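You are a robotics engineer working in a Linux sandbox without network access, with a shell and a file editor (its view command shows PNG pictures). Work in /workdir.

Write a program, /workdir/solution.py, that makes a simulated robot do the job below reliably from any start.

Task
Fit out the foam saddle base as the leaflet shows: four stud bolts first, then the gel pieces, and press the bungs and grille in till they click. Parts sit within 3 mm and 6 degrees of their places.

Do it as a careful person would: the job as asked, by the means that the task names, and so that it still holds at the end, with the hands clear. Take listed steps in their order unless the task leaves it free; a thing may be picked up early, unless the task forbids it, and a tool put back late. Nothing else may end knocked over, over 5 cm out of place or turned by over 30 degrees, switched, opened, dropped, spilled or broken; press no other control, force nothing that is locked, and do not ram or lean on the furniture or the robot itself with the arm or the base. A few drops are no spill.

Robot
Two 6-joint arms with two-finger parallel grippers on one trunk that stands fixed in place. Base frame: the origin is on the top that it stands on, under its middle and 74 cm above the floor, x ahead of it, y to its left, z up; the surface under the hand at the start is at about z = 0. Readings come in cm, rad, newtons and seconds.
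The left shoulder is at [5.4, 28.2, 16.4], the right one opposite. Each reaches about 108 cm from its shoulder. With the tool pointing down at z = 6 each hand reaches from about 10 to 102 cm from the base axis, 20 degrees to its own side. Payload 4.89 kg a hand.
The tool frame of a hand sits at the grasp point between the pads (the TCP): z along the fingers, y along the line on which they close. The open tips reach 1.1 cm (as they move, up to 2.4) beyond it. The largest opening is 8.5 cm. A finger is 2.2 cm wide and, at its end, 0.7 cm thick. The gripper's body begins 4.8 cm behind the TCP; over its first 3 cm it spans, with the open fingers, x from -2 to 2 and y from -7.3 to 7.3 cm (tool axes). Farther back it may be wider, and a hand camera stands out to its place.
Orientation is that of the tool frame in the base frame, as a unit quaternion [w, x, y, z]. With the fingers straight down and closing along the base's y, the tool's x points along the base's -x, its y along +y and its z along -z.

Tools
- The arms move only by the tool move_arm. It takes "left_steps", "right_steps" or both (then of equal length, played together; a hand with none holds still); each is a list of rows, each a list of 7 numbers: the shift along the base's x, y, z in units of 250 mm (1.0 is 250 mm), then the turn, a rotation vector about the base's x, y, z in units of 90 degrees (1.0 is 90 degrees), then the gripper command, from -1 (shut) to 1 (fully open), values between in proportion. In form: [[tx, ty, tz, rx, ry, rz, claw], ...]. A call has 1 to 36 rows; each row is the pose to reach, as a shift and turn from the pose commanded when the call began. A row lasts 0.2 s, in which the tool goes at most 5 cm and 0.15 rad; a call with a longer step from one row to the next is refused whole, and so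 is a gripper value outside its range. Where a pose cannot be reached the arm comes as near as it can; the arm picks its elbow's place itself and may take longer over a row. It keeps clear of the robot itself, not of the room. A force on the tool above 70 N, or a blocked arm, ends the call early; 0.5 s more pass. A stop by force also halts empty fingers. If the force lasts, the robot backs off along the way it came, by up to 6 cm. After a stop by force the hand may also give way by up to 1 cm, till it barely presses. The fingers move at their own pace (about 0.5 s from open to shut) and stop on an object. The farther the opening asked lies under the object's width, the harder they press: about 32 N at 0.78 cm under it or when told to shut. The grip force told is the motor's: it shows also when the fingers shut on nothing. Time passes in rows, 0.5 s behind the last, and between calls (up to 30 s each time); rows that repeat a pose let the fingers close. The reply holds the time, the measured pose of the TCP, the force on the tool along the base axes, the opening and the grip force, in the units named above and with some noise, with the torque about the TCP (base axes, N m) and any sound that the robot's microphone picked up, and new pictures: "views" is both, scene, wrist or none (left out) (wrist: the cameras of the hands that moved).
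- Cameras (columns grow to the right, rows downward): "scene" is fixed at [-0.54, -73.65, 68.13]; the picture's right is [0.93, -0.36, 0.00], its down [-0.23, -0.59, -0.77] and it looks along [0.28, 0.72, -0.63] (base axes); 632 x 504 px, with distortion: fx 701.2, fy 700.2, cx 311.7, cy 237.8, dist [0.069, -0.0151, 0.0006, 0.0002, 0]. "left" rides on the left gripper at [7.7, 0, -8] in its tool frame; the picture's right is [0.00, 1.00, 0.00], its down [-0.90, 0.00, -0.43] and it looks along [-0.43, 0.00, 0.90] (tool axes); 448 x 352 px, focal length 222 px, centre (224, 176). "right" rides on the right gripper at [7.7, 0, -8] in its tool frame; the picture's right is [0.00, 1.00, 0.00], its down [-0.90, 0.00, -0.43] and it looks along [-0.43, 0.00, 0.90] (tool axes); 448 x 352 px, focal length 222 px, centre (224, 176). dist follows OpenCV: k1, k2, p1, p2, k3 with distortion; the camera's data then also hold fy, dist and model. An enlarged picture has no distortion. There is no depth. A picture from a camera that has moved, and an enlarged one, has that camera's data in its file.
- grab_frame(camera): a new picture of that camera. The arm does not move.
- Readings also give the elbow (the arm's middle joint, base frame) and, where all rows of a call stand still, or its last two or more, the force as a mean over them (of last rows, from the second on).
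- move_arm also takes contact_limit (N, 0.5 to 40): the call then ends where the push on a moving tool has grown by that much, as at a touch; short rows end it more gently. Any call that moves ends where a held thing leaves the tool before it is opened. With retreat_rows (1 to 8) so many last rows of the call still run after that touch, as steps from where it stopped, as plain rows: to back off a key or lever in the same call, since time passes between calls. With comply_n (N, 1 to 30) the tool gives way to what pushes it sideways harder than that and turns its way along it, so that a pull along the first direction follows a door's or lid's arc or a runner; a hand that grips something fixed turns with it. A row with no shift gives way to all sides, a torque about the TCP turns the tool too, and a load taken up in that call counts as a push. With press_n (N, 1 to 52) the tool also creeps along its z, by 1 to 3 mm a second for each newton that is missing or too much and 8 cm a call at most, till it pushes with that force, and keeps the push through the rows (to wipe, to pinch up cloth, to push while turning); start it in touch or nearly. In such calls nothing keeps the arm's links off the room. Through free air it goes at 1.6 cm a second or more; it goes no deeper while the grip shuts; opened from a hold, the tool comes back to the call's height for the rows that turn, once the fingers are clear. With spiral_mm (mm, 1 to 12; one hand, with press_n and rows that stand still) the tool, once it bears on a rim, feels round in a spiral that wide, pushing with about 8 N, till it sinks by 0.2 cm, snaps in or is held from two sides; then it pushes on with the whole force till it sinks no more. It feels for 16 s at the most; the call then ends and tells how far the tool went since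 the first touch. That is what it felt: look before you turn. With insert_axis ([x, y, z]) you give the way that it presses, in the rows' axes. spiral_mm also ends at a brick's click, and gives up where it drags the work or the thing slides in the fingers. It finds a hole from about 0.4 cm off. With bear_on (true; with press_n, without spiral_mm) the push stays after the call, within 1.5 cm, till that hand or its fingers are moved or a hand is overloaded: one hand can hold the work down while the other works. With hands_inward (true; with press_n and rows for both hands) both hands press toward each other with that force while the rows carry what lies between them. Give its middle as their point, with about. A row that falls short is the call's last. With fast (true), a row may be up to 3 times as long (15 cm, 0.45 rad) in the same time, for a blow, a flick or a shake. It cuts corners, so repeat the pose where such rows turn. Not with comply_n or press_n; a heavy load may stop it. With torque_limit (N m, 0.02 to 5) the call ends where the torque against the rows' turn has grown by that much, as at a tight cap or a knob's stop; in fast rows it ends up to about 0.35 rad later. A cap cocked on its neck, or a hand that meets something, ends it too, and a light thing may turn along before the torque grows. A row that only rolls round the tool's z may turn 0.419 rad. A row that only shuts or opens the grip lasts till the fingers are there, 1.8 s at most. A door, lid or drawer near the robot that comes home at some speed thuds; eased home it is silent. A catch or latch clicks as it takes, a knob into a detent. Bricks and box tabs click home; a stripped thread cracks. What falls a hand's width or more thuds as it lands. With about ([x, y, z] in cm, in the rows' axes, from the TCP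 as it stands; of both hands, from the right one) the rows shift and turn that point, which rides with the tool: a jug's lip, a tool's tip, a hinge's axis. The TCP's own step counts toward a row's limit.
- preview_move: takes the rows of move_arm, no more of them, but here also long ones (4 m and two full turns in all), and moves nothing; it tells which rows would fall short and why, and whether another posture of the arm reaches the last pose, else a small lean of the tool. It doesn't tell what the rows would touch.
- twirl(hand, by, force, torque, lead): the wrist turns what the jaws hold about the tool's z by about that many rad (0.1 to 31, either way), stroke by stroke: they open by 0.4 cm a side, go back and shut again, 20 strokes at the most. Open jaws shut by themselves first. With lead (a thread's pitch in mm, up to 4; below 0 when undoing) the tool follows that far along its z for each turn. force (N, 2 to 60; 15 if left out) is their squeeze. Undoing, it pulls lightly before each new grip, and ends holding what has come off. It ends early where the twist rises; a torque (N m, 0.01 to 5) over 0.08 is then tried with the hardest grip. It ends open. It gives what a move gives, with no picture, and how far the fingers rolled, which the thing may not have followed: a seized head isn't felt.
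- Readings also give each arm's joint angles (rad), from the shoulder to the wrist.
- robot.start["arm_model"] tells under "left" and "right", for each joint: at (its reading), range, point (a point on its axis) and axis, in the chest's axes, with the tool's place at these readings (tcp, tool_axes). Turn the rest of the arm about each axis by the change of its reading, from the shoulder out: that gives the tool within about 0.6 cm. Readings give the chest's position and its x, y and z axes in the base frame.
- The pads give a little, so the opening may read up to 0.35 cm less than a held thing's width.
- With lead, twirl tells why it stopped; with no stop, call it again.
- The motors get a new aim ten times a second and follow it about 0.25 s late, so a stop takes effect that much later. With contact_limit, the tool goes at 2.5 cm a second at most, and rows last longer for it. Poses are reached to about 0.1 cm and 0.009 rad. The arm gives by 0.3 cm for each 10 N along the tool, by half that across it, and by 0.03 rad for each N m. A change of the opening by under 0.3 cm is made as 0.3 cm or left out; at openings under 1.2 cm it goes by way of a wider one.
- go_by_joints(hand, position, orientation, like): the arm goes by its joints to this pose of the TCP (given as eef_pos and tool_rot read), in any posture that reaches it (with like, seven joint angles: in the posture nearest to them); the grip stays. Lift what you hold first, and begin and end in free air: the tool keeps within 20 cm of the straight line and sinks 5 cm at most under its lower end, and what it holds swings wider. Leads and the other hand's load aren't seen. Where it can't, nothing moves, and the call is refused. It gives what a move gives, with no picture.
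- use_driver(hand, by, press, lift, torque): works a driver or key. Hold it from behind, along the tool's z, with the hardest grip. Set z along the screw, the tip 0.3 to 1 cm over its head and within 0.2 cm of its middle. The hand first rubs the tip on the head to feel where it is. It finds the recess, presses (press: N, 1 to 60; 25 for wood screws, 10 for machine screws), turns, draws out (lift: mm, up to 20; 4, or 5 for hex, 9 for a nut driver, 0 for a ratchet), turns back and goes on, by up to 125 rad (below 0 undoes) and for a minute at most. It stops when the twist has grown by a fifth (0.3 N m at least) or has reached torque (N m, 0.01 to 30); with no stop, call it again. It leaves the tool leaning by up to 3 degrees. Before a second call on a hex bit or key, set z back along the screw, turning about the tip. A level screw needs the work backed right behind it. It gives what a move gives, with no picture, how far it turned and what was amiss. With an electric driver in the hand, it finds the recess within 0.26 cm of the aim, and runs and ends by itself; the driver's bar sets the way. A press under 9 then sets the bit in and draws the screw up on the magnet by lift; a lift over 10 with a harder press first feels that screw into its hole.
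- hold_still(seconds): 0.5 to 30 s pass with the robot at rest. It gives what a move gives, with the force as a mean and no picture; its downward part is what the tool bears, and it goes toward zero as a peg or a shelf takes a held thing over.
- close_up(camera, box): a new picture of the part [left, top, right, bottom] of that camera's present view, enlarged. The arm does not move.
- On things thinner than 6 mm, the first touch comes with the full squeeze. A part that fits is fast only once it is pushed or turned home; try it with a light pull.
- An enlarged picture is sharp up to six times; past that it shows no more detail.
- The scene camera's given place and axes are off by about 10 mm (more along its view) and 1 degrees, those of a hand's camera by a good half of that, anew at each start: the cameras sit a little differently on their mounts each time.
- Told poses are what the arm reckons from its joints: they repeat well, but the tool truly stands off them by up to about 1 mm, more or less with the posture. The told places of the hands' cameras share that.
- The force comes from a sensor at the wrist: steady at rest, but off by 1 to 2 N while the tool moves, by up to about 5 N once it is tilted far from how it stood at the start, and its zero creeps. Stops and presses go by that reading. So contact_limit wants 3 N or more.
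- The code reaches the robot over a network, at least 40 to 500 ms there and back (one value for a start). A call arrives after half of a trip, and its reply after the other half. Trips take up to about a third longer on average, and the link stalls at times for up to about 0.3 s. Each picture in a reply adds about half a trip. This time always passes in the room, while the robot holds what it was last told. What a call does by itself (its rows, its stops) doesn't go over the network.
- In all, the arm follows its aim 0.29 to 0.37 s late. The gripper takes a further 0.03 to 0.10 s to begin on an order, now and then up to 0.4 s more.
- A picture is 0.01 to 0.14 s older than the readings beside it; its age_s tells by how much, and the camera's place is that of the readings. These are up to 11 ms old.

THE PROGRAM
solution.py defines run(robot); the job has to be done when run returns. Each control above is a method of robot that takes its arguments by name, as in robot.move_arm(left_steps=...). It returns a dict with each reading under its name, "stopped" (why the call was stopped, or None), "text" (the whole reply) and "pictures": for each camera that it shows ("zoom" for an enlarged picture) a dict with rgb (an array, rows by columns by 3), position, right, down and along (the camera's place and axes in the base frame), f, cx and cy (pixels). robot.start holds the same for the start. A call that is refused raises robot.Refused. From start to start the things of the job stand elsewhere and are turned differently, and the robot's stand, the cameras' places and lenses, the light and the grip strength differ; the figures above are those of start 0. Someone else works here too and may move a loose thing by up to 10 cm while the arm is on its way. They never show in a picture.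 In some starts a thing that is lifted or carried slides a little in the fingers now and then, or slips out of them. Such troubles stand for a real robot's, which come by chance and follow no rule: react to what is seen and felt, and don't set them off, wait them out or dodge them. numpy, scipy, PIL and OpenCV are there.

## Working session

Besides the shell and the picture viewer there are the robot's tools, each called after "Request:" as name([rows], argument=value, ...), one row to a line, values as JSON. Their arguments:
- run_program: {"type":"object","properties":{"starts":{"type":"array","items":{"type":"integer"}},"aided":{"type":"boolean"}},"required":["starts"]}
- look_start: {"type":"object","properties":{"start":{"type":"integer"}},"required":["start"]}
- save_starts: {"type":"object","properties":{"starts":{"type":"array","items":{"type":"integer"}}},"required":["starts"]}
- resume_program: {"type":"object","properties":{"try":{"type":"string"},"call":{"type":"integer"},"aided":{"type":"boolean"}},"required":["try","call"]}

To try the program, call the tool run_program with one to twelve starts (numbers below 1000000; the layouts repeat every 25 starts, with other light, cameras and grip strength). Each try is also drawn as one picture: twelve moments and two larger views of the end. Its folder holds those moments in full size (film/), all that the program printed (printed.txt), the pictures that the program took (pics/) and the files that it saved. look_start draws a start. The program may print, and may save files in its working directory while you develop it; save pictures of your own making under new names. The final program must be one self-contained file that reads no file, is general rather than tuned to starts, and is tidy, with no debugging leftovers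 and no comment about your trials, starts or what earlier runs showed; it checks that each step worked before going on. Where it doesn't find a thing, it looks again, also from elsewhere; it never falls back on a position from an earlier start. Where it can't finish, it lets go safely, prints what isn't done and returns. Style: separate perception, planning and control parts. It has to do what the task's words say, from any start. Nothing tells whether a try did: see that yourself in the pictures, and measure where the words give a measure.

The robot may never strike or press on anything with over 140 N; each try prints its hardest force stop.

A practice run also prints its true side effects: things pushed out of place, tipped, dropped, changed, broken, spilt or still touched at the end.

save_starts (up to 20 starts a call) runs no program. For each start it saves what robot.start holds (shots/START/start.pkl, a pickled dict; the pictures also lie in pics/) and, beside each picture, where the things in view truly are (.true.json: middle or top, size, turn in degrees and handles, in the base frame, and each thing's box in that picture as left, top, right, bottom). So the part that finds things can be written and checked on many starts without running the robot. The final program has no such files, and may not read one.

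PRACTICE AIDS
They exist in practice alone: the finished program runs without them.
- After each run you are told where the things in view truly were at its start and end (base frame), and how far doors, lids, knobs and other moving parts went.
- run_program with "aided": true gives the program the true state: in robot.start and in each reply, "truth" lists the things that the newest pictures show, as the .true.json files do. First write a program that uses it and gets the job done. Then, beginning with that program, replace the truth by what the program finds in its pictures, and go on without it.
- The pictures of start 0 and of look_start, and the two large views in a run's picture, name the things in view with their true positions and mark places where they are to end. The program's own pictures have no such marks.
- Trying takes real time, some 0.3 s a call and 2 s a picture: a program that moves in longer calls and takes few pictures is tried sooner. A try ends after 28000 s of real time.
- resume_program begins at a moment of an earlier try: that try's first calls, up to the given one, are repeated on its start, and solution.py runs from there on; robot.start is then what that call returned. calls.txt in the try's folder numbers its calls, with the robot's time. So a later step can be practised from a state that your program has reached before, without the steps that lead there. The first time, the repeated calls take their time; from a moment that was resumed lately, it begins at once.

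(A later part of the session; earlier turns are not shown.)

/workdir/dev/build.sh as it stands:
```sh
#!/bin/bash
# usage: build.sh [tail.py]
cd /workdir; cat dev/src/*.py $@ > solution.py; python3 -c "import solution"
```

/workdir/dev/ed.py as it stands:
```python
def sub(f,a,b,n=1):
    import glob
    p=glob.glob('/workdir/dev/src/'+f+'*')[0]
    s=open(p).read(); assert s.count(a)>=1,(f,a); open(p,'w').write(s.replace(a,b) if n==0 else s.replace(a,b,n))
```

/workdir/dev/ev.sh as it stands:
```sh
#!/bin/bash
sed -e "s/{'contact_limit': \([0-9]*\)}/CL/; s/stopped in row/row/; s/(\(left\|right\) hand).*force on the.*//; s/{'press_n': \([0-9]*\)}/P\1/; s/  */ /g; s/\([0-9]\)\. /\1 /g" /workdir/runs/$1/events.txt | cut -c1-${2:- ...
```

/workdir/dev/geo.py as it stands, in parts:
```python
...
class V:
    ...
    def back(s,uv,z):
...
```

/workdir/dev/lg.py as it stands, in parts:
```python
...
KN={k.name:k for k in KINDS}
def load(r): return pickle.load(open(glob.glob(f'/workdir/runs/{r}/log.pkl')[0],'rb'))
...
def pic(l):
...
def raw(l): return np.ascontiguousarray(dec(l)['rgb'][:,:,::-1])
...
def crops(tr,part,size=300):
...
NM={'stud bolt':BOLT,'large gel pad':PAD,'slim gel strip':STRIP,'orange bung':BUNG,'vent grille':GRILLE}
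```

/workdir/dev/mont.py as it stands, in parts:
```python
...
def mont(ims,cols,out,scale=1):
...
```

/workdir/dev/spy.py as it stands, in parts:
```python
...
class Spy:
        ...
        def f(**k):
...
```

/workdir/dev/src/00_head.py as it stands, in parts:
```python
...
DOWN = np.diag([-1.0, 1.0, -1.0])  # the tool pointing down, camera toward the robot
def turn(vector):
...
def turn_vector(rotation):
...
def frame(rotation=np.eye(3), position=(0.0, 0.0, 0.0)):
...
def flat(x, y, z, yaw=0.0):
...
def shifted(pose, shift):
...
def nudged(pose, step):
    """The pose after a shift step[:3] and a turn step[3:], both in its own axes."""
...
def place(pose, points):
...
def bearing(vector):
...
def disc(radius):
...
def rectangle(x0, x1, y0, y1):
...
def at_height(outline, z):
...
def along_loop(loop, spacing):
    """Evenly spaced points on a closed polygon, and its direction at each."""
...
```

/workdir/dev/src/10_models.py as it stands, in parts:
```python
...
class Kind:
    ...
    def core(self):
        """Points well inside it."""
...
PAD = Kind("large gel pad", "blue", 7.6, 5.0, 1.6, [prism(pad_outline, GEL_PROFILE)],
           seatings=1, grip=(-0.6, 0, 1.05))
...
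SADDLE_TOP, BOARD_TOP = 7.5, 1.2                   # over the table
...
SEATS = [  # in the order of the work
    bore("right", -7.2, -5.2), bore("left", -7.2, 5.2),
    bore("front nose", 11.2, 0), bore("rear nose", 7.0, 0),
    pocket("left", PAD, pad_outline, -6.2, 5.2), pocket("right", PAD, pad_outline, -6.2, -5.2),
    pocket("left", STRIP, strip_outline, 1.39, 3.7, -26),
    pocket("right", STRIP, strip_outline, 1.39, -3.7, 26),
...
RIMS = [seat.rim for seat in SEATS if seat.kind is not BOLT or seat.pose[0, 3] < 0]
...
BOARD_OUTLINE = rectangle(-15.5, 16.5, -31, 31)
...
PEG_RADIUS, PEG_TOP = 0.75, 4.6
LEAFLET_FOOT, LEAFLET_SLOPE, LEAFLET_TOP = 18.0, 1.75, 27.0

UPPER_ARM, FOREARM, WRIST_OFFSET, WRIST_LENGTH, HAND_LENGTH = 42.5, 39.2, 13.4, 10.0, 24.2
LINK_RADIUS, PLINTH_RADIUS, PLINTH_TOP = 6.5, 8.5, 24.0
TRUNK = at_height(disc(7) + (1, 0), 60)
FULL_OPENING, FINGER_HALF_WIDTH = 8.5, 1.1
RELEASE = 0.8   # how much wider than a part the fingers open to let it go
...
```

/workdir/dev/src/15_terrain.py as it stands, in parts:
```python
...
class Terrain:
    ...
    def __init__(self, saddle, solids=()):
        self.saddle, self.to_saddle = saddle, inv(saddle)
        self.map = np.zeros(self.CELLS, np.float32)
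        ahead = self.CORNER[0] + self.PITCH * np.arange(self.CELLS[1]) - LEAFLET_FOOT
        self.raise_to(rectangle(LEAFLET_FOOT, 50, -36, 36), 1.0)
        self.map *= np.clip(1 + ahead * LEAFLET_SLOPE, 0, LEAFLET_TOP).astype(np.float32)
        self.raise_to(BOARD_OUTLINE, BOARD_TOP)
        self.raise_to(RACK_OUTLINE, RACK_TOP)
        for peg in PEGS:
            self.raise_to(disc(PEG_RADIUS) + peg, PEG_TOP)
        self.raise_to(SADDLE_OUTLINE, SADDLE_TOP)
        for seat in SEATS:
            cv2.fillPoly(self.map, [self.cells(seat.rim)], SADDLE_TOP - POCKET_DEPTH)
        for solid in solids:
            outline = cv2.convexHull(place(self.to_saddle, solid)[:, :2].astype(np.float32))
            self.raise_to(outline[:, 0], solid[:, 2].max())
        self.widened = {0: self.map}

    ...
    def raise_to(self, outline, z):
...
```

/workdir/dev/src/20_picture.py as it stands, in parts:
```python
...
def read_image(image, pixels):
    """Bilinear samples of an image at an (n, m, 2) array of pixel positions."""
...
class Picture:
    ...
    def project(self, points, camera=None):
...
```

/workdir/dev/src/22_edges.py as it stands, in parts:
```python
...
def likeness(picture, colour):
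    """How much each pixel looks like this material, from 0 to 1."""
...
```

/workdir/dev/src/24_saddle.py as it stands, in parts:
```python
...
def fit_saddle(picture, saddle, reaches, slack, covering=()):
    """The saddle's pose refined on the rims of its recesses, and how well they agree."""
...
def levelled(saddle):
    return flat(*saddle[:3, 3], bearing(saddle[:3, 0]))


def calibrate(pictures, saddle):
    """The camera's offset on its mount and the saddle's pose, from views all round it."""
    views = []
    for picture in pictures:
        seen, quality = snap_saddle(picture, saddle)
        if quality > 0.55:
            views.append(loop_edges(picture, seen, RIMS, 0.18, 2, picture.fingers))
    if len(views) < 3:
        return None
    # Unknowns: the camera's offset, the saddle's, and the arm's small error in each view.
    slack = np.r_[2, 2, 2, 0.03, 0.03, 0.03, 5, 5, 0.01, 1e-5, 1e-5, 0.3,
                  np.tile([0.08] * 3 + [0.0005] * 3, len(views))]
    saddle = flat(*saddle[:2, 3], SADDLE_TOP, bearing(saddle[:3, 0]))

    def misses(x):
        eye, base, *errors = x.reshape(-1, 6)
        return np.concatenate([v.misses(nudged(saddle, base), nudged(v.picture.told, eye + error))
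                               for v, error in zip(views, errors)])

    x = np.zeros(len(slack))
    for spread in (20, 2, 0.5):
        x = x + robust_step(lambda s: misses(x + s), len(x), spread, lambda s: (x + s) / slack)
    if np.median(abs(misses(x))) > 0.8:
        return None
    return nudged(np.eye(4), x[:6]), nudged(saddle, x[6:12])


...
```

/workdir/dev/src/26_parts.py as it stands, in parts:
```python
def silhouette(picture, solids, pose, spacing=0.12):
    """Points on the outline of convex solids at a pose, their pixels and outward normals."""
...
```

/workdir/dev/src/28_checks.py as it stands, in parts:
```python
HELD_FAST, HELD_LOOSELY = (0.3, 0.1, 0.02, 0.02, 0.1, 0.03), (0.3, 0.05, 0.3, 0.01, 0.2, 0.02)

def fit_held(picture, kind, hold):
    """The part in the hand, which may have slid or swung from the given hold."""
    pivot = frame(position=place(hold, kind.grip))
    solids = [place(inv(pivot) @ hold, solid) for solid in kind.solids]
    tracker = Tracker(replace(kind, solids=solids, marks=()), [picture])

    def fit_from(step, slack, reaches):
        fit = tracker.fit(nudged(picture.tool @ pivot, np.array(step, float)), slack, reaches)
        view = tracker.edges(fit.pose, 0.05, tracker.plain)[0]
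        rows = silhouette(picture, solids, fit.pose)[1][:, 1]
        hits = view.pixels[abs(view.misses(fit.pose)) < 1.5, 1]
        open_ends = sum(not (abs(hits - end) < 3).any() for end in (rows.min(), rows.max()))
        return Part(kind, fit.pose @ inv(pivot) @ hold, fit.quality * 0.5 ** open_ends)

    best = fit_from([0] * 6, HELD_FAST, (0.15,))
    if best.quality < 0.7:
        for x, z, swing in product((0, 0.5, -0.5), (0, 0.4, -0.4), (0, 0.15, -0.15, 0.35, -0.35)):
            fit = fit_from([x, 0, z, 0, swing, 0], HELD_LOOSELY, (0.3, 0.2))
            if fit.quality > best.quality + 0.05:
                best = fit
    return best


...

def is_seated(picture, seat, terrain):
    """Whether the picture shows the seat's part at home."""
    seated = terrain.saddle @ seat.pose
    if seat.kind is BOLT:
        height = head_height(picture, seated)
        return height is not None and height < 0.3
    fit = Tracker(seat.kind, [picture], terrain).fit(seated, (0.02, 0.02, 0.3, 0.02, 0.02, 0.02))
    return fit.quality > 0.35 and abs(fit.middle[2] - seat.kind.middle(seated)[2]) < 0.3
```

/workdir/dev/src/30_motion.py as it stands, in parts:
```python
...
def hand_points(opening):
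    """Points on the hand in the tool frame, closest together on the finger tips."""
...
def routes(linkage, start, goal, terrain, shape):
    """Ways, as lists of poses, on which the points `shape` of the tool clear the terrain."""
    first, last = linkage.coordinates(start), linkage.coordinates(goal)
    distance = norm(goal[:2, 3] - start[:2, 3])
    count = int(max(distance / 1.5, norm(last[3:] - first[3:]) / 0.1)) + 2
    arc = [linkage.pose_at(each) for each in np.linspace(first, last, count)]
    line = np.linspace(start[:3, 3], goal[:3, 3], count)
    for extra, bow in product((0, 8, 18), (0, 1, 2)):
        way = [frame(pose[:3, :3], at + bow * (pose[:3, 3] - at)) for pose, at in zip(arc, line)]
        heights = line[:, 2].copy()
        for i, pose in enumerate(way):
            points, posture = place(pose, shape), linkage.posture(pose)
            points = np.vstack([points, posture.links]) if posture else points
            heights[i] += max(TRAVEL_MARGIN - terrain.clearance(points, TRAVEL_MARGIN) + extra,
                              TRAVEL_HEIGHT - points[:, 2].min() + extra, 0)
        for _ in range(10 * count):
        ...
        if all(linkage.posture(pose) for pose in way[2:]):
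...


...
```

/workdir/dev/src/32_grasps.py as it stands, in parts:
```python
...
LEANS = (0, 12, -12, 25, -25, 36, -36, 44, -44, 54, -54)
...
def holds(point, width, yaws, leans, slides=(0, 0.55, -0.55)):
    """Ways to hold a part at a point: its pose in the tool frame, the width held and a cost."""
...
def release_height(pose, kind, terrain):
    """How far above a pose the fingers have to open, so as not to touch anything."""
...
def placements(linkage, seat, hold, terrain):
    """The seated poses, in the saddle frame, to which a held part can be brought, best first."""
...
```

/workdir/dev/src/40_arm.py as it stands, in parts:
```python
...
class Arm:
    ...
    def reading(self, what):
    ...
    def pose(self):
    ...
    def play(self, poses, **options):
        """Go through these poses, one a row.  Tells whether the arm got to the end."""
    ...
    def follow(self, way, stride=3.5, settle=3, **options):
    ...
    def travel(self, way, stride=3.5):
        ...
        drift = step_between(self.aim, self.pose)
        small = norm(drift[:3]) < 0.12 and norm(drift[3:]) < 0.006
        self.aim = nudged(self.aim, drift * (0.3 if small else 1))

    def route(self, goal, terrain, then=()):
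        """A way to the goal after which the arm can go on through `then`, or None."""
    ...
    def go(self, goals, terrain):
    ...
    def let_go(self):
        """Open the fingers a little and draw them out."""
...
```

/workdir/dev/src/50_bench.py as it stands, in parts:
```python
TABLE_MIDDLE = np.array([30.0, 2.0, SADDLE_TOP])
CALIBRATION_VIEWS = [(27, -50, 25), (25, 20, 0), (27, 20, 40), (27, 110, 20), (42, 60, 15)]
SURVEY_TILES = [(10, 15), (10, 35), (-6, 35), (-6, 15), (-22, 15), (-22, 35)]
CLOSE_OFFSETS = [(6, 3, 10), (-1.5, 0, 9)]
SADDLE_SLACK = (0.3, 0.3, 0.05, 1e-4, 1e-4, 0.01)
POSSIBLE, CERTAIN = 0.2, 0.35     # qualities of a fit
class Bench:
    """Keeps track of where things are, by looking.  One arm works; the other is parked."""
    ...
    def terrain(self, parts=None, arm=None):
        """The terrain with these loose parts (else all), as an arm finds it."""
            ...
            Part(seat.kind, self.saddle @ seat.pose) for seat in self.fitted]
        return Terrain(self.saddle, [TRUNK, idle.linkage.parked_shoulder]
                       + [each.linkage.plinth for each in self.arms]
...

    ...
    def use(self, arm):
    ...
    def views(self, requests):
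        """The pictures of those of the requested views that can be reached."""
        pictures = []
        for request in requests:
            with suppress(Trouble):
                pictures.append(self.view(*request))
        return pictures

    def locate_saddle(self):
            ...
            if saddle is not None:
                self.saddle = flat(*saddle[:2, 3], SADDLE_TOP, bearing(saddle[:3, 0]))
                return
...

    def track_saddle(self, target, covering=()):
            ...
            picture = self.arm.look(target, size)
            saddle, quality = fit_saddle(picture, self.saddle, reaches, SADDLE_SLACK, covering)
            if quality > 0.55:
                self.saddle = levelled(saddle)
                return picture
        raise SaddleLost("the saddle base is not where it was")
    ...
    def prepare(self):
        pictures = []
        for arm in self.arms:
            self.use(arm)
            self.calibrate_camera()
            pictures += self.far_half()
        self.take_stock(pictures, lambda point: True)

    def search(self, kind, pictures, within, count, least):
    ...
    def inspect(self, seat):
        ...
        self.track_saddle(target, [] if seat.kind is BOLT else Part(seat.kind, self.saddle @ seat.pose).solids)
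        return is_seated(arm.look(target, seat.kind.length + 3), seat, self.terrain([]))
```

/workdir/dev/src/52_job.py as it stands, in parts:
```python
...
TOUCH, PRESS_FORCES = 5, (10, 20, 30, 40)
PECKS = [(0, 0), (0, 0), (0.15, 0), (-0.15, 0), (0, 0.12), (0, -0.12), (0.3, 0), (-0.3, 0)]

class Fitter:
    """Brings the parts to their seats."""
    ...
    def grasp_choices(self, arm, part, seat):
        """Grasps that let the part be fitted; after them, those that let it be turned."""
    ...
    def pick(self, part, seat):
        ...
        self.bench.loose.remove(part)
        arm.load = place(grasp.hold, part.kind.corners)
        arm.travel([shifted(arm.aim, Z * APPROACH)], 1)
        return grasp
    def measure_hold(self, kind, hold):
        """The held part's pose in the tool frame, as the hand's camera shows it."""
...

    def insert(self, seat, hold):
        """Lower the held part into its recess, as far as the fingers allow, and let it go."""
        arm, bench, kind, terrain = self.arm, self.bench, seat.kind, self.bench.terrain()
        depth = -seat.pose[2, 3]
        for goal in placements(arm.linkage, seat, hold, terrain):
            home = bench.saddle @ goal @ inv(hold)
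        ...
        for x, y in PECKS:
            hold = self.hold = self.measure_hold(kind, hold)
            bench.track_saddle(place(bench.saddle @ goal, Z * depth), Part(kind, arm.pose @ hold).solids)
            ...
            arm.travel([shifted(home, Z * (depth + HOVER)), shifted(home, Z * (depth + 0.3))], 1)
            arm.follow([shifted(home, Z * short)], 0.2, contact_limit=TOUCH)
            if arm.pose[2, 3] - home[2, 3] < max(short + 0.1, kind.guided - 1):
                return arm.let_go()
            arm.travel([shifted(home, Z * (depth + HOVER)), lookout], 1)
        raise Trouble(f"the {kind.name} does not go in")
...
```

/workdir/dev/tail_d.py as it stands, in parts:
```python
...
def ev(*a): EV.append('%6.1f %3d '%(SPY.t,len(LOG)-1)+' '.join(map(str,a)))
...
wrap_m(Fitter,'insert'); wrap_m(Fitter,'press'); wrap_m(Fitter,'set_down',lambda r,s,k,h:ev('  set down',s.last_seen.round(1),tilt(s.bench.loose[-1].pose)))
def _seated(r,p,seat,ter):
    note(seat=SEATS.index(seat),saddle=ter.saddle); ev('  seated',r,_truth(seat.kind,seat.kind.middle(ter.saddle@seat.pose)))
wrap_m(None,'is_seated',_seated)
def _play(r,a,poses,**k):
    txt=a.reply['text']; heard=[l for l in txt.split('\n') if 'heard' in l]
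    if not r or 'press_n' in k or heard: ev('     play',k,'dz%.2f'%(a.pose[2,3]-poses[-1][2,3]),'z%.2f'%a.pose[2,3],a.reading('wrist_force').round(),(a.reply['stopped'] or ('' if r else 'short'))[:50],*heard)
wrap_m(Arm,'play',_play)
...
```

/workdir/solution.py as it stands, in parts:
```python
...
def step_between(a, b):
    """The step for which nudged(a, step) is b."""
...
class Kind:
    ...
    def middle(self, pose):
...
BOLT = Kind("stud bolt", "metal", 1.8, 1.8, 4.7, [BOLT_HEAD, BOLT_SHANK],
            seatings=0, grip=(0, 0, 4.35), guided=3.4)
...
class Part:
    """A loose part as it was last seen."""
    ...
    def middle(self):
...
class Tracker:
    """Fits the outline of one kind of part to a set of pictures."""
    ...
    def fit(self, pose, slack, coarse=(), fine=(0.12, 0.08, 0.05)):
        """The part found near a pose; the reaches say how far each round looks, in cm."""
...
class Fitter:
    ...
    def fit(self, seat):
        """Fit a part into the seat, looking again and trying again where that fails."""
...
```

```bash
cd /workdir && python3 - <<'E'
import sys; sys.path.insert(0,'/workdir/dev')
from lg import *
L=load('013_start2')
ims=[]
for i in list(range(66,74))+list(range(95,111)):
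    l=L[i]; p=pic(l)
    if 'hold' in l: h=inv(p.tool)@l['pose']; print(i,'tool',p.tool[:3,3].round(2),round(np.degrees(bearing(-p.tool[:3,0])),1),np.degrees(p.tool[:2,2]).round(1),'part',l['pose'][:3,3].round(2),end=' ')
    else: s=l['saddle']; print('seat',(s@SEATS[5 if i<80 else 8].pose)[:3,3].round(2),round(np.degrees(bearing(s[:3,0])),2))
for i in (66,67,95,96):
    l=L[i]; p=pic(l); im=raw(l); im=cv2.resize(im,None,fx=2,fy=2,interpolation=cv2.INTER_CUBIC)
    s=L[i+('hold' in l)]['saddle']; h=L[i-('hold' not in l)]
    U=[p.project(place(s,along_loop(r,.2)[0])) for r in RIMS]+[silhouette(p,KN[h['kind']].solids,h['pose'],.2)[1]]
    for u in np.vstack(U): cv2.circle(im,tuple((u*2+.5).round().astype(int)),1,(0,0,255),-1)
    ims.append(im)
mont(ims,2,'/tmp/a.png',.8)
E
```

```text
66 tool [23.29 -0.12 13.16] -179.9 [ 0.1 -0.2] part [23.75 -0.16 10.56] seat [23.8  -0.21  6.52] 0.24
68 tool [23.29 -0.04 13.14] -180.0 [-0.2  0.5] part [23.76 -0.05 10.55] seat [23.82 -0.21  6.52] 0.24
70 tool [23.34  0.01 13.15] -180.0 [0.2 0.1] part [23.83 -0.02 10.57] seat [23.82 -0.18  6.52] 0.23
72 tool [23.32 -0.1  13.17] -179.7 [ 0.2 -0. ] part [23.81 -0.14 10.59] seat [23.81 -0.19  6.52] 0.2
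95 tool [41.37  5.1  13.58] -119.6 [ 0.1 -0.1] part [41.4   5.1  10.47] seat [41.19  4.97  6.48] 0.23
97 tool [41.32  5.15 13.62] -119.9 [ 0.3 -0.3] part [41.35  5.13 10.49] seat [41.17  4.99  6.44] 0.25
99 tool [41.31  5.18 13.55] -119.9 [0.1 0.3] part [41.33  5.18 10.41] seat [41.17  4.98  6.43] 0.19
101 tool [41.29  5.16 13.56] -120.0 [0.3 0.2] part [41.32  5.16 10.42] seat [41.16  4.96  6.41] 0.19
103 tool [41.37  5.19 13.61] -119.8 [0.  0.1] part [41.39  5.18 10.46] seat [41.18  4.89  6.4 ] 0.0
105 tool [41.31  5.1  13.53] -120.3 [0.2 0.1] part [41.33  5.09 10.39] seat [41.18  4.89  6.39] -0.05
107 tool [41.33  5.12 13.57] -119.8 [0.1 0.2] part [41.35  5.11 10.43] seat [41.2   4.98  6.38] 0.18
109 tool [41.29  5.14 13.55] -120.2 [0.  0.2] part [41.3   5.13 10.4 ] seat [41.2   4.99  6.39] 0.25
```

View /tmp/a.png

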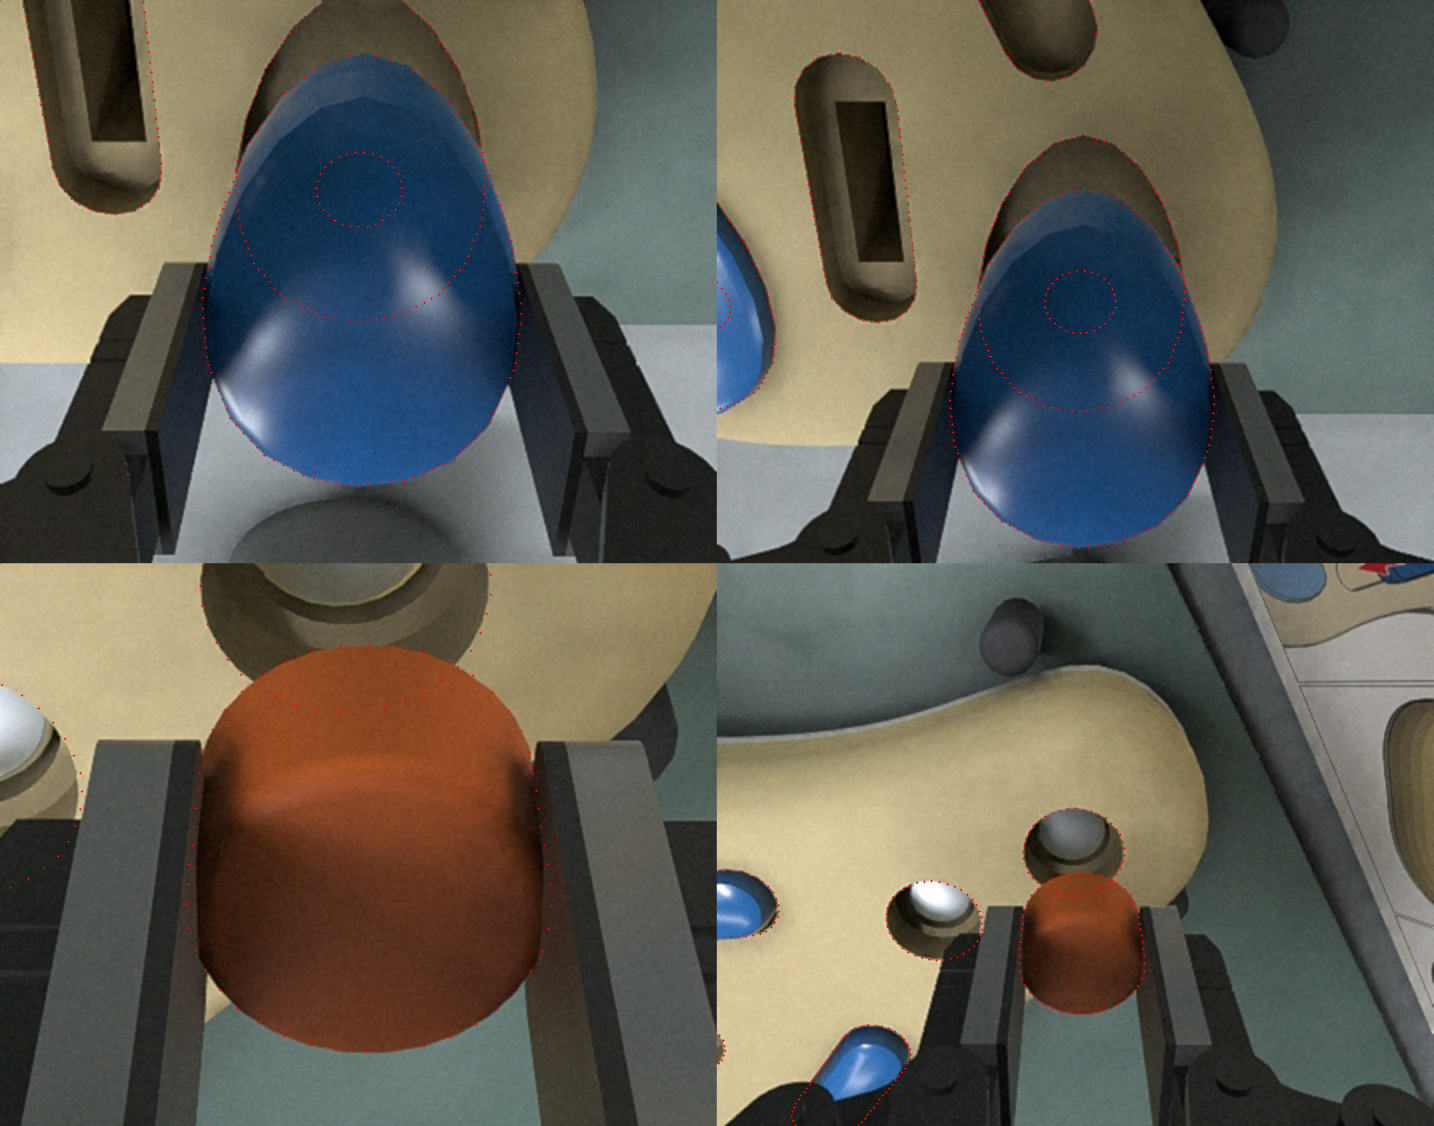

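```bash
cd /workdir && cat > /tmp/tail.py <<'E'
np.set_printoptions(precision=2,suppress=True,linewidth=200)
def run(robot):
    b=Bench(robot); b.use(b.arms[0]); a=b.arm
    e=lambda: ''.join('%3d'%round(x) for x in (a.pose-a.aim)[:3,3]*100)+' /'+''.join('%3d'%round(x) for x in turn_vector(a.pose[:3,:3]@a.aim[:3,:3].T)*1000)
    for x,y,yaw in((41,0,-2),(24,0,-3),(35,-3,0),(41,0,-2)):
        g=frame(turn(Z*yaw)@DOWN,(x,y,32)); a.follow(a.route(g,b.terrain())); g=shifted(g,-Z*14); out=[]
        a.follow([g]); out.append(e()); a.play([g]*5); out.append(e())
        a.follow([shifted(g,-Z*2)],1); out.append(e())
        a.follow([shifted(g,-Z*2.7+X*.05)],1); out.append(e())
        a.follow([shifted(g,-Z*3.0+X*.05+Y*.05)],.2,contact_limit=5); out.append(e())
        a.follow([shifted(g,-Z*3.3)],.2,contact_limit=5); out.append(e())
        a.follow([shifted(g,-Z*3.3+X*.1)],.2); out.append(e())
        print(' |'.join(out), a.reading('moment'))
E
dev/build.sh /tmp/tail.py
```

```text
(no output)
```

Request:
run_program(starts=[2], aided=true)

```text
start 2: the program ran to its end; ended at 101 s after 41 calls; force stops 0; side effects: none; picture: runs/015_start2/film.png
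truly, at the start (base frame, cm): stud bolt middle [17.4, 20.3, 3.6], turned -24.0 degrees; stud bolt middle [25.2, 21.0, 3.6], turned -79.0 degrees; stud bolt middle [24.0, 29.0, 3.6], turned -90.0 degrees; large gel pad middle [20.5, -12.0, 2.0], turned -70.0 degrees; large gel pad middle [15.0, -23.8, 2.0], turned -13.0 degrees; slim gel strip middle [41.8, -14.5, 2.0], turned -85.0 degrees; slim gel strip middle [31.7, -27.3, 1.6], turned -165.0 degrees; orange bung middle [31.5, 22.0, 2.0], turned -90.0 degrees; orange bung middle [37.9, 32.3, 2.0], turned -32.0 degrees; vent grille middle [40.0, 22.0, 2.0], turned -75.0 degrees; gel leaflet middle [57.9, 3.6, 13.3], turned -90.0 degrees; yellow cloth middle [32.6, 53.2, 1.8], its own corners [[21.0, 49.4, 0.1], [30.1, 52.7, 0.1], [44.4, 62.6, 0.1], [33.7, 48.6, 5.5]], 21% lying open; foam saddle base middle [31.2, 5.0, 5.2], turned -90.0 degrees; gel work board middle [30.5, 5.0, 2.3], turned -90.0 degrees
truly, at the end (base frame, cm): stud bolt middle [17.4, 20.3, 3.6], turned -24.0 degrees; stud bolt middle [11.0, 27.1, 2.4], turned -16.0 degrees; stud bolt middle [25.2, 21.0, 3.6], turned -79.0 degrees; stud bolt middle [24.0, 29.0, 3.6], turned -90.0 degrees; large gel pad middle [20.5, -12.0, 2.0], turned -70.0 degrees; large gel pad middle [15.0, -23.8, 2.0], turned -13.0 degrees; slim gel strip middle [41.8, -14.5, 2.0], turned -85.0 degrees; slim gel strip middle [31.7, -27.3, 1.6], turned -165.0 degrees; orange bung middle [31.5, 22.0, 2.0], turned -90.0 degrees; orange bung middle [37.9, 32.3, 2.0], turned -32.0 degrees; vent grille middle [40.0, 22.0, 2.0], turned -75.0 degrees; foam saddle base middle [31.2, 5.0, 5.2], turned -90.0 degrees; gel leaflet middle [57.9, 3.6, 13.3], turned -90.0 degrees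; gel work board middle [30.5, 5.0, 2.3], turned -90.0 degrees
  0  5  5 / -3  5  4 |  0  4  5 / -3  5  4 |  2  2 -1 / -3  5  4 | -5  2  0 / -3  5  4 | -1 -5  0 / -3  5  4 |  2  0  0 /  0  4  4 |  2  1  0 /  0  4  4 [-0.05 -0.06  0.03]
 -4 -2 -3 / -2  0  3 | -4 -2 -2 / -2  0  3 | -2 -6 -3 / -2  0  3 | -3 -2 -3 / -2  0  3 | -1 -2 -1 / -2  0  3 |  2  3 -1 / -2  0  3 |  4  6 -1 / -2  0  3 [-0.05  0.    0.04]
 -1 -4 -3 / -2  2 -2 | -1 -4 -2 / -2  2 -2 | -1 -1  2 / -2  2 -2 |  0 -2 -4 / -2  2 -2 | -1  0 -3 / -2  2 -2 |  3  5  0 / -2  2 -2 | -7  5  1 / -2  2 -2 [-0.05  0.01  0.02]
  1  0  3 /  0  0  2 |  1  0  3 /  0  0  2 |  1  1 -2 /  0  0  2 |  1 -1 -3 /  0  0  2 | -2  1  0 /  0  0  2 |  4  5 -2 /  0  0  2 | -6 -3 -2 /  0  0  2 [-0.06 -0.02  0.01]
```

```bash
cd /workdir && dev/build.sh && cat > dev/t4.py <<'E'
from lg import *
import solution as S
# first in-hand picture after each pick: tight fit, loose fit, truth
ims=[]
for r in sys.argv[1:]:
    L=load(r); out=[]
    for i,l in enumerate(L):
        if 'hold' in l and L[i-1]['tag']=='pick':
            p=pic(l); k=KN[l['kind']]; hold=l['hold']
            pivot = frame(position=place(hold, k.grip)); solids = [place(inv(pivot) @ hold, s) for s in k.solids]
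            tr=Tracker(replace(k, solids=solids, marks=()), [p]); f=tr.fit(p.tool@pivot,(0.1, 0.1, 0.002, 0.01, 0.01, 0.03),(.15,))
            e=L[i-2]; t0=min([t for t in e['truth'] if NM.get(t['name']) is k],key=lambda t:norm(e['target']-t['centre'])); off=k.middle(e['found'][0][0])-t0['centre']
            m=k.middle(p.tool@hold); t=min([t for t in l['truth'] if NM.get(t['name']) is k],key=lambda t:norm(m-t['centre']))
            out.append('%s q%.2f x%.2f dz%.2f'%(k.name[-4:],f.quality,step_between(p.tool@pivot,f.pose)[0],(m-t['centre'])[2]))
            if k is BOLT: ims+=crops(Tracker(k,[p]),Part(k,f.pose@inv(pivot)@hold),330)
    print(r,' | '.join(out[:11]))
mont(ims[:12],4,'/tmp/a.png')
E
python3 dev/t4.py 013_start{0,2,3,4}
```

```text
013_start0 bolt q0.61 x-0.10 dz-0.11 | bolt q0.68 x-0.12 dz-0.11 | bolt q0.82 x-0.13 dz-0.09 | bolt q0.81 x-0.06 dz-0.06 |  pad q0.78 x-0.07 dz-0.12 |  pad q0.84 x0.05 dz0.00 |  pad q0.77 x-0.02 dz0.07 | trip q0.70 x-0.00 dz0.14 | trip q0.51 x0.15 dz0.21
013_start2 bolt q0.54 x0.02 dz-0.01 | bolt q0.75 x0.00 dz0.06 | bolt q0.75 x0.04 dz0.11 | bolt q0.82 x-0.03 dz-0.02 |  pad q0.83 x0.03 dz0.08 |  pad q0.82 x-0.14 dz-0.04 | trip q0.86 x0.02 dz0.05 | trip q0.86 x-0.12 dz-0.08 | bung q0.62 x0.02 dz0.02 | bung q0.88 x-0.07 dz-0.06 | bung q0.64 x-0.07 dz-0.15
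013_start3 bolt q0.59 x0.16 dz-0.01 | bolt q0.77 x0.08 dz0.09 | bolt q0.81 x0.04 dz-0.05 | bolt q0.69 x0.16 dz0.17 |  pad q0.58 x0.03 dz0.03
013_start4 bolt q0.46 x-0.03 dz0.03 | bolt q0.80 x-0.09 dz-0.02 | bolt q0.62 x0.04 dz0.13 | bolt q0.79 x-0.09 dz0.03 |  pad q0.83 x-0.09 dz0.01 |  pad q0.84 x0.00 dz0.01 | trip q0.81 x0.14 dz0.01 | trip q0.89 x0.04 dz0.01 | bung q0.91 x0.09 dz-0.01 | bung q0.66 x-0.01 dz0.03 | bung q0.61 x0.10 dz0.02
```

View /tmp/a.png

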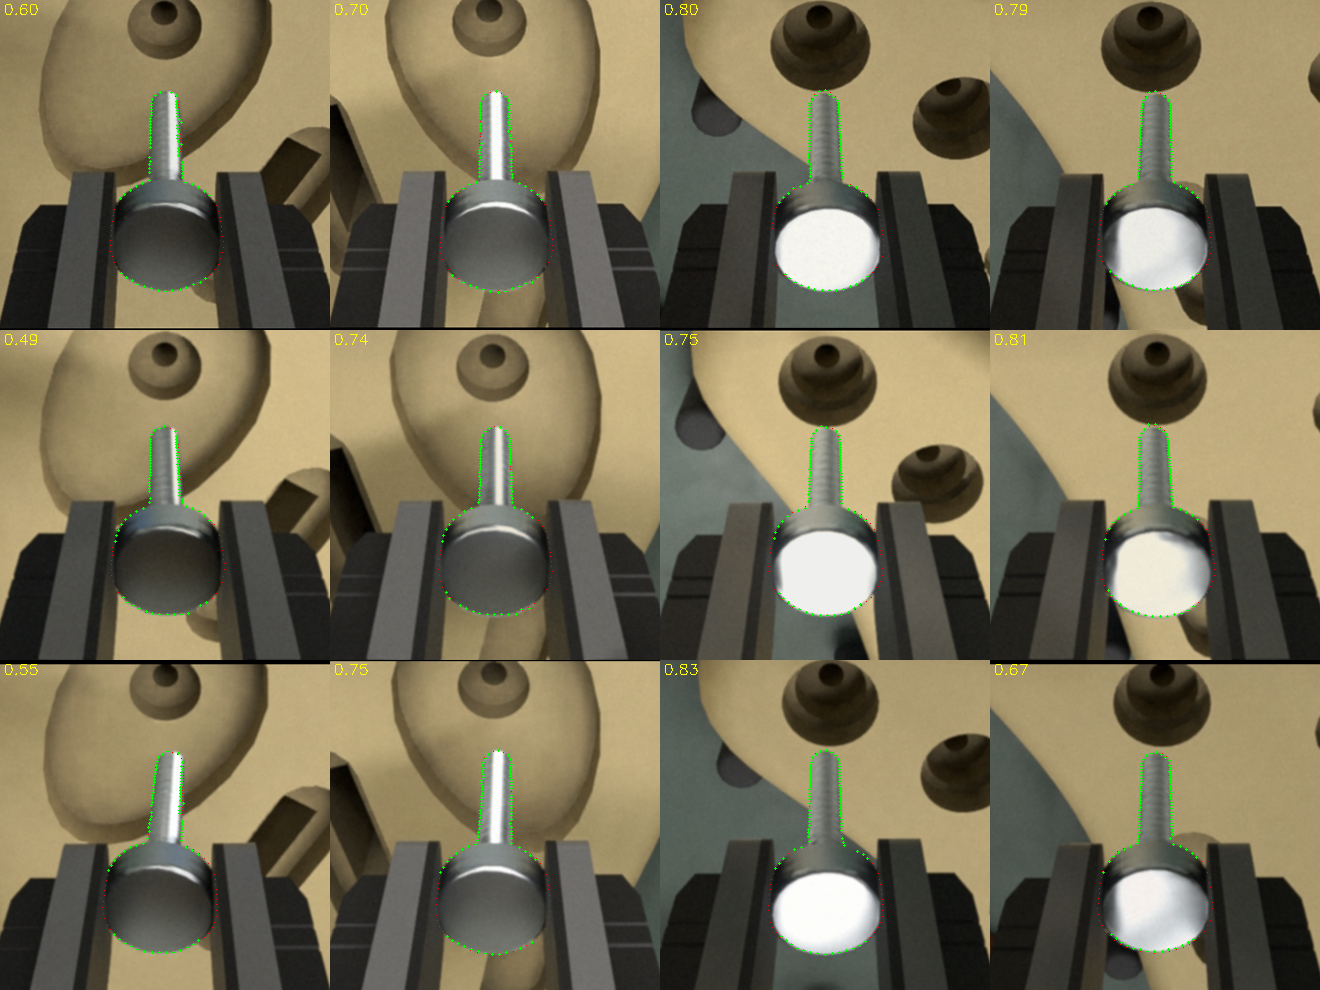

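```bash
cd /workdir
python3 - <<'E'
import sys; sys.path.insert(0,'/workdir/dev')
from ed import sub
sub('10','TRUNK = at_height(disc(7) + (1, 0), 60)','TRUNK = [at_height(rectangle(-13, 8, -4.5, 4.5), 10), at_height(rectangle(-13, 0, -2.5, 2.5), 60)]')
sub('10','LEAFLET_FOOT, LEAFLET_SLOPE, LEAFLET_TOP = 18.0, 1.75, 27.0','LEAFLET_FOOT, LEAFLET_SLOPE, LEAFLET_TOP = 18.0, 1.75, 27.0\nWALL_OUTLINE, WALL_TOP = rectangle(35, 50, -75, 75), 200.0\nTABLE_MIDDLE = np.array([30.0, 2.0, SADDLE_TOP])\nOPEN_SPACE = 42.0   # up to this far ahead the hand is clear of the wall however it is turned')
sub('50','TABLE_MIDDLE = np.array([30.0, 2.0, SADDLE_TOP])\n','')
sub('50','[TRUNK, idle.linkage.parked_shoulder]','TRUNK + [idle.linkage.parked_shoulder]')
sub('15','''        self.raise_to(BOARD_OUTLINE''','''        self.raise_to(WALL_OUTLINE, WALL_TOP)
        self.raise_to(BOARD_OUTLINE''')
sub('30','''    for extra, bow in product((0, 8, 18), (0, 1, 2)):
        way = [frame(pose[:3, :3], at + bow * (pose[:3, 3] - at)) for pose, at in zip(arc, line)]
''','''    bounds = np.maximum(abs(line).max(0), (OPEN_SPACE, 60, np.inf))
    for extra, bow in product((0, 8, 18), (0, 1, 2)):
        way = [frame(pose[:3, :3], np.clip(at + bow * (pose[:3, 3] - at), -bounds, bounds))
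               for pose, at in zip(arc, line)]
''')
sub('40','''        small = norm(drift[:3]) < 0.12 and norm(drift[3:]) < 0.006
        self.aim = nudged(self.aim, drift * (0.3 if small else 1))
''','''        self.aim = nudged(self.aim, drift * np.repeat(norm(drift.reshape(2, 3), axis=1) > (0.11, 0.01), 3))
''')
sub('50','''        pictures = []
        for arm in self.arms:
            self.use(arm)
            self.calibrate''','''        for arm in self.arms:
            arm.go([shifted(arm.aim, X * min(OPEN_SPACE - arm.aim[0, 3], 0))], self.terrain())
        pictures = []
        for arm in self.arms:
            self.use(arm)
            self.calibrate''')
sub('50','''            saddle, quality = fit_saddle(picture, self.saddle, reaches, SADDLE_SLACK, covering)
            if quality > 0.55:
                self.saddle = levelled(saddle)
''','''            saddle, quality = fit_saddle(picture, levelled(self.saddle), reaches, SADDLE_SLACK, covering)
            if quality > 0.55:
                self.saddle = saddle
''')
sub('50','SADDLE_SLACK = (0.3, 0.3, 0.05, 1e-4, 1e-4, 0.01)','SADDLE_SLACK = (0.3, 0.3, 0.01, 1e-5, 1e-5, 0.01)')
sub('50','self.saddle = flat(*saddle[:2, 3], SADDLE_TOP, bearing(saddle[:3, 0]))','self.saddle = levelled(saddle)')
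sub('24','return flat(*saddle[:3, 3], bearing(saddle[:3, 0]))','return flat(*saddle[:2, 3], SADDLE_TOP, bearing(saddle[:3, 0]))')
sub('24','    saddle = flat(*saddle[:2, 3], SADDLE_TOP, bearing(saddle[:3, 0]))\n','    saddle = levelled(saddle)\n')
sub('28','HELD_FAST, HELD_LOOSELY = (0.3, 0.1, 0.02, 0.02, 0.1, 0.03), (0.3, 0.05, 0.3, 0.01, 0.2, 0.02)','HELD_FAST, HELD_LOOSELY = (0.2, 0.1, 0.02, 0.02, 0.01, 0.03), (0.3, 0.05, 0.04, 0.01, 0.1, 0.02)')
sub('28','''    if best.quality < 0.7:
        for x, z, swing in product((0, 0.5, -0.5), (0, 0.4, -0.4), (0, 0.15, -0.15, 0.35, -0.35)):
            fit = fit_from([x, 0, z, 0, swing, 0], HELD_LOOSELY, (0.3, 0.2))
            if fit.quality > best.quality + 0.05:
                best = fit
    return best
''','''    if best.quality > (0.45 if kind is BOLT else 0.65):
        return best

    def merit(fit):
        slide = step_between(picture.tool @ pivot, fit.pose @ inv(hold) @ pivot)
        return fit.quality - 0.2 * norm(slide)

    steps = product((0, 0.5, -0.5), [0], (0, 0.3, 0.6, -0.3), [0], (0, 0.15, -0.15, 0.35, -0.35), [0])
    return max([best] + [fit_from(step, HELD_LOOSELY, (0.3, 0.2)) for step in steps], key=merit)
''')
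sub('28','''    fit = Tracker(seat.kind, [picture], terrain).fit(seated, (0.02, 0.02, 0.3, 0.02, 0.02, 0.02))
    return fit.quality > 0.35 and abs(fit.middle[2] - seat.kind.middle(seated)[2]) < 0.3
''','''    top = place(seated, at_height(seat.kind.core[:, :2], seat.kind.height))
    return read_image(likeness(picture, seat.kind.colour), picture.project(top)[None]).mean() > 0.4
''')
sub('28','def is_seated(picture, seat, terrain):','def is_seated(picture, seat, saddle):')
sub('28','seated = terrain.saddle @ seat.pose','seated = saddle @ seat.pose')
sub('50','seat, self.terrain([]))\n\n\n','seat, self.saddle)\n\n\n')
sub('52','''            arm.follow([shifted(home, Z * short)], 0.2, contact_limit=TOUCH)
            if arm.pose[2, 3] - home[2, 3] < max(short + 0.1, kind.guided - 1):
                return arm.let_go()
''','''            free = arm.follow([shifted(home, Z * short)], 0.2, contact_limit=TOUCH)
            if not free and arm.pose[2, 3] - home[2, 3] > kind.guided:
                arm.play([arm.aim] * 2, press_n=8, spiral_mm=3, insert_axis=[0, 0, -1])
            if free or arm.pose[2, 3] - home[2, 3] < kind.guided:
                return arm.let_go()
''')
sub('52','''    def insert(self, seat, hold):''','''    def insert(self, seat, gripped):''')
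sub('52','''        depth = -seat.pose[2, 3]
''','''        depth, hold = -seat.pose[2, 3], gripped
''')
sub('52','self.measure_hold(kind, hold)','self.measure_hold(kind, gripped)')
sub('52','PECKS = [(0, 0), (0, 0), (0.15, 0), (-0.15, 0), (0, 0.12), (0, -0.12), (0.3, 0), (-0.3, 0)]','PECKS = [(0, 0), (0, 0), (0.25, 0), (-0.25, 0)]')
sub('52','''        arm.load = place(grasp.hold, part.kind.corners)
''','''        grasp.hold = shifted(grasp.hold, step_between(arm.pose, grasp.pose)[:3] * (1, 0, 1))
        arm.load = place(grasp.hold, part.kind.corners)
''')
s=open('dev/tail_d.py').read()
s=s.replace("def _seated(r,p,seat,ter):","def _seated(r,p,seat,sad):").replace("saddle=ter.saddle); ev","saddle=sad); ev").replace("ter.saddle@seat","sad@seat")
s=s.replace("if 'heard' in l]","if 'heard' in l or 'spiral_mm' in k and not l.startswith(('left','right','chest','time'))]").replace("ev('     play',k,","ev('     play','SPIRAL' if 'spiral_mm' in k else k,")
open('dev/tail_d.py','w').write(s)
E
dev/build.sh dev/spy.py dev/tail_d.py; cat > dev/fake.py <<'E'
from lg import *
class Fake:
    class Refused(Exception): pass
    def __init__(s,n=0): s.start=pickle.load(open(f'/workdir/shots/{n}/start.pkl','rb'))
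    def preview_move(s,**k): return {'text':'every row is in reach'}
def bench(n=0,saddle=None):
    b=Bench(Fake(n)); b.saddle=flat(35,0,7.5) if saddle is None else saddle; return b
E
python3 - <<'E'
import sys; sys.path.insert(0,'/workdir/dev')
from fake import *
b=bench(); f=Fitter(b)
for x,y,z,yaw in((14.3,-5.3,0,260),(22.8,-15.5,1.2,157),(14,-23,0,0)):
    p=Part(PAD,flat(x,y,z,np.radians(yaw))); b.loose=[p]
    for a in b.arms:
        t=time.time(); g=next(f.grasp_choices(a,p,SEATS[5]),None); print(a.name,g and (g.cost,g.turning),time.time()-t)
a=b.arms[0]; a.aim=a.linkage.parked
w=a.route(frame(turn(Z*-1.2)@DOWN,(19,-30,12)),b.terrain()); print(np.array([p[:3,3] for p in w[::7]]).round().T)
E
```

```text
left (np.float64(5.332366661966224), True) 0.13945603370666504
right (np.float64(5.218710875085834), True) 0.12620902061462402
left (np.float64(5.009753372449068), True) 0.13060975074768066
right (np.float64(5.345161902801924), True) 0.12902498245239258
left (np.float64(0.034634133895352574), False) 0.11034703254699707
right (np.float64(7.818207202060259), True) 0.12571287155151367
[[ -4.   8.  22.  36.  42.  42.  42.  42.  42.  42.  42.  27.]
 [ 87.  87.  87.  86.  77.  65.  49.  32.  15.  -2. -16. -27.]
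 [ 39.  40.  41.  42.  42.  43.  44.  42.  38.  33.  29.  25.]]
```

```bash
cd /workdir && python3 - <<'E'
import sys; sys.path.insert(0,'/workdir/dev')
from ed import sub
sub('32','''def holds(point, width, yaws, leans, slides=(0, 0.55, -0.55)):''','''def holds(point, width, yaws, leans, slides=(0, 0.55, -0.55), cost=0):''')
sub('32','''               2 * np.radians(lean) ** 2''','''               cost + 2 * np.radians(lean) ** 2''')
sub('32','''    return holds(kind.grip, kind.width, (0, 180), LEANS[:5], slides)
''','''    return chain(holds(kind.grip, kind.width, (0, 180), LEANS[:5], slides),
                 holds(Z * kind.grip[2], kind.length, (90, 270), LEANS[:5], cost=1.5))
''')
sub('00','import islice','import chain, islice')
sub('32','def release_height(pose, kind, terrain):','def release_height(pose, width, terrain):')
sub('32','hand_points(kind.width + RELEASE)','hand_points(width + RELEASE)')
sub('32','def placements(linkage, seat, hold, terrain):','def placements(linkage, seat, grasp, terrain):')
sub('32','''way_round @ inv(hold)
        short = release_height(pose, seat.kind, terrain)''','''way_round @ inv(grasp.hold)
        short = release_height(pose, grasp.width, terrain)''')
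sub('52','placements(arm.linkage, seat, grasp.hold, terrain)','placements(arm.linkage, seat, grasp, terrain)')
sub('52','placements(arm.linkage, seat, hold, terrain)','placements(arm.linkage, seat, grasp, terrain)')
sub('52','def insert(self, seat, gripped)','def insert(self, seat, grasp)')
sub('52','gripped','grasp.hold',0)
sub('52','self.insert(seat, grasp.hold)','self.insert(seat, grasp)')
sub('52','release_height(home, kind, terrain)','release_height(home, grasp.width, terrain)')
E
dev/build.sh dev/spy.py dev/tail_d.py
```

```text
(no output)
```

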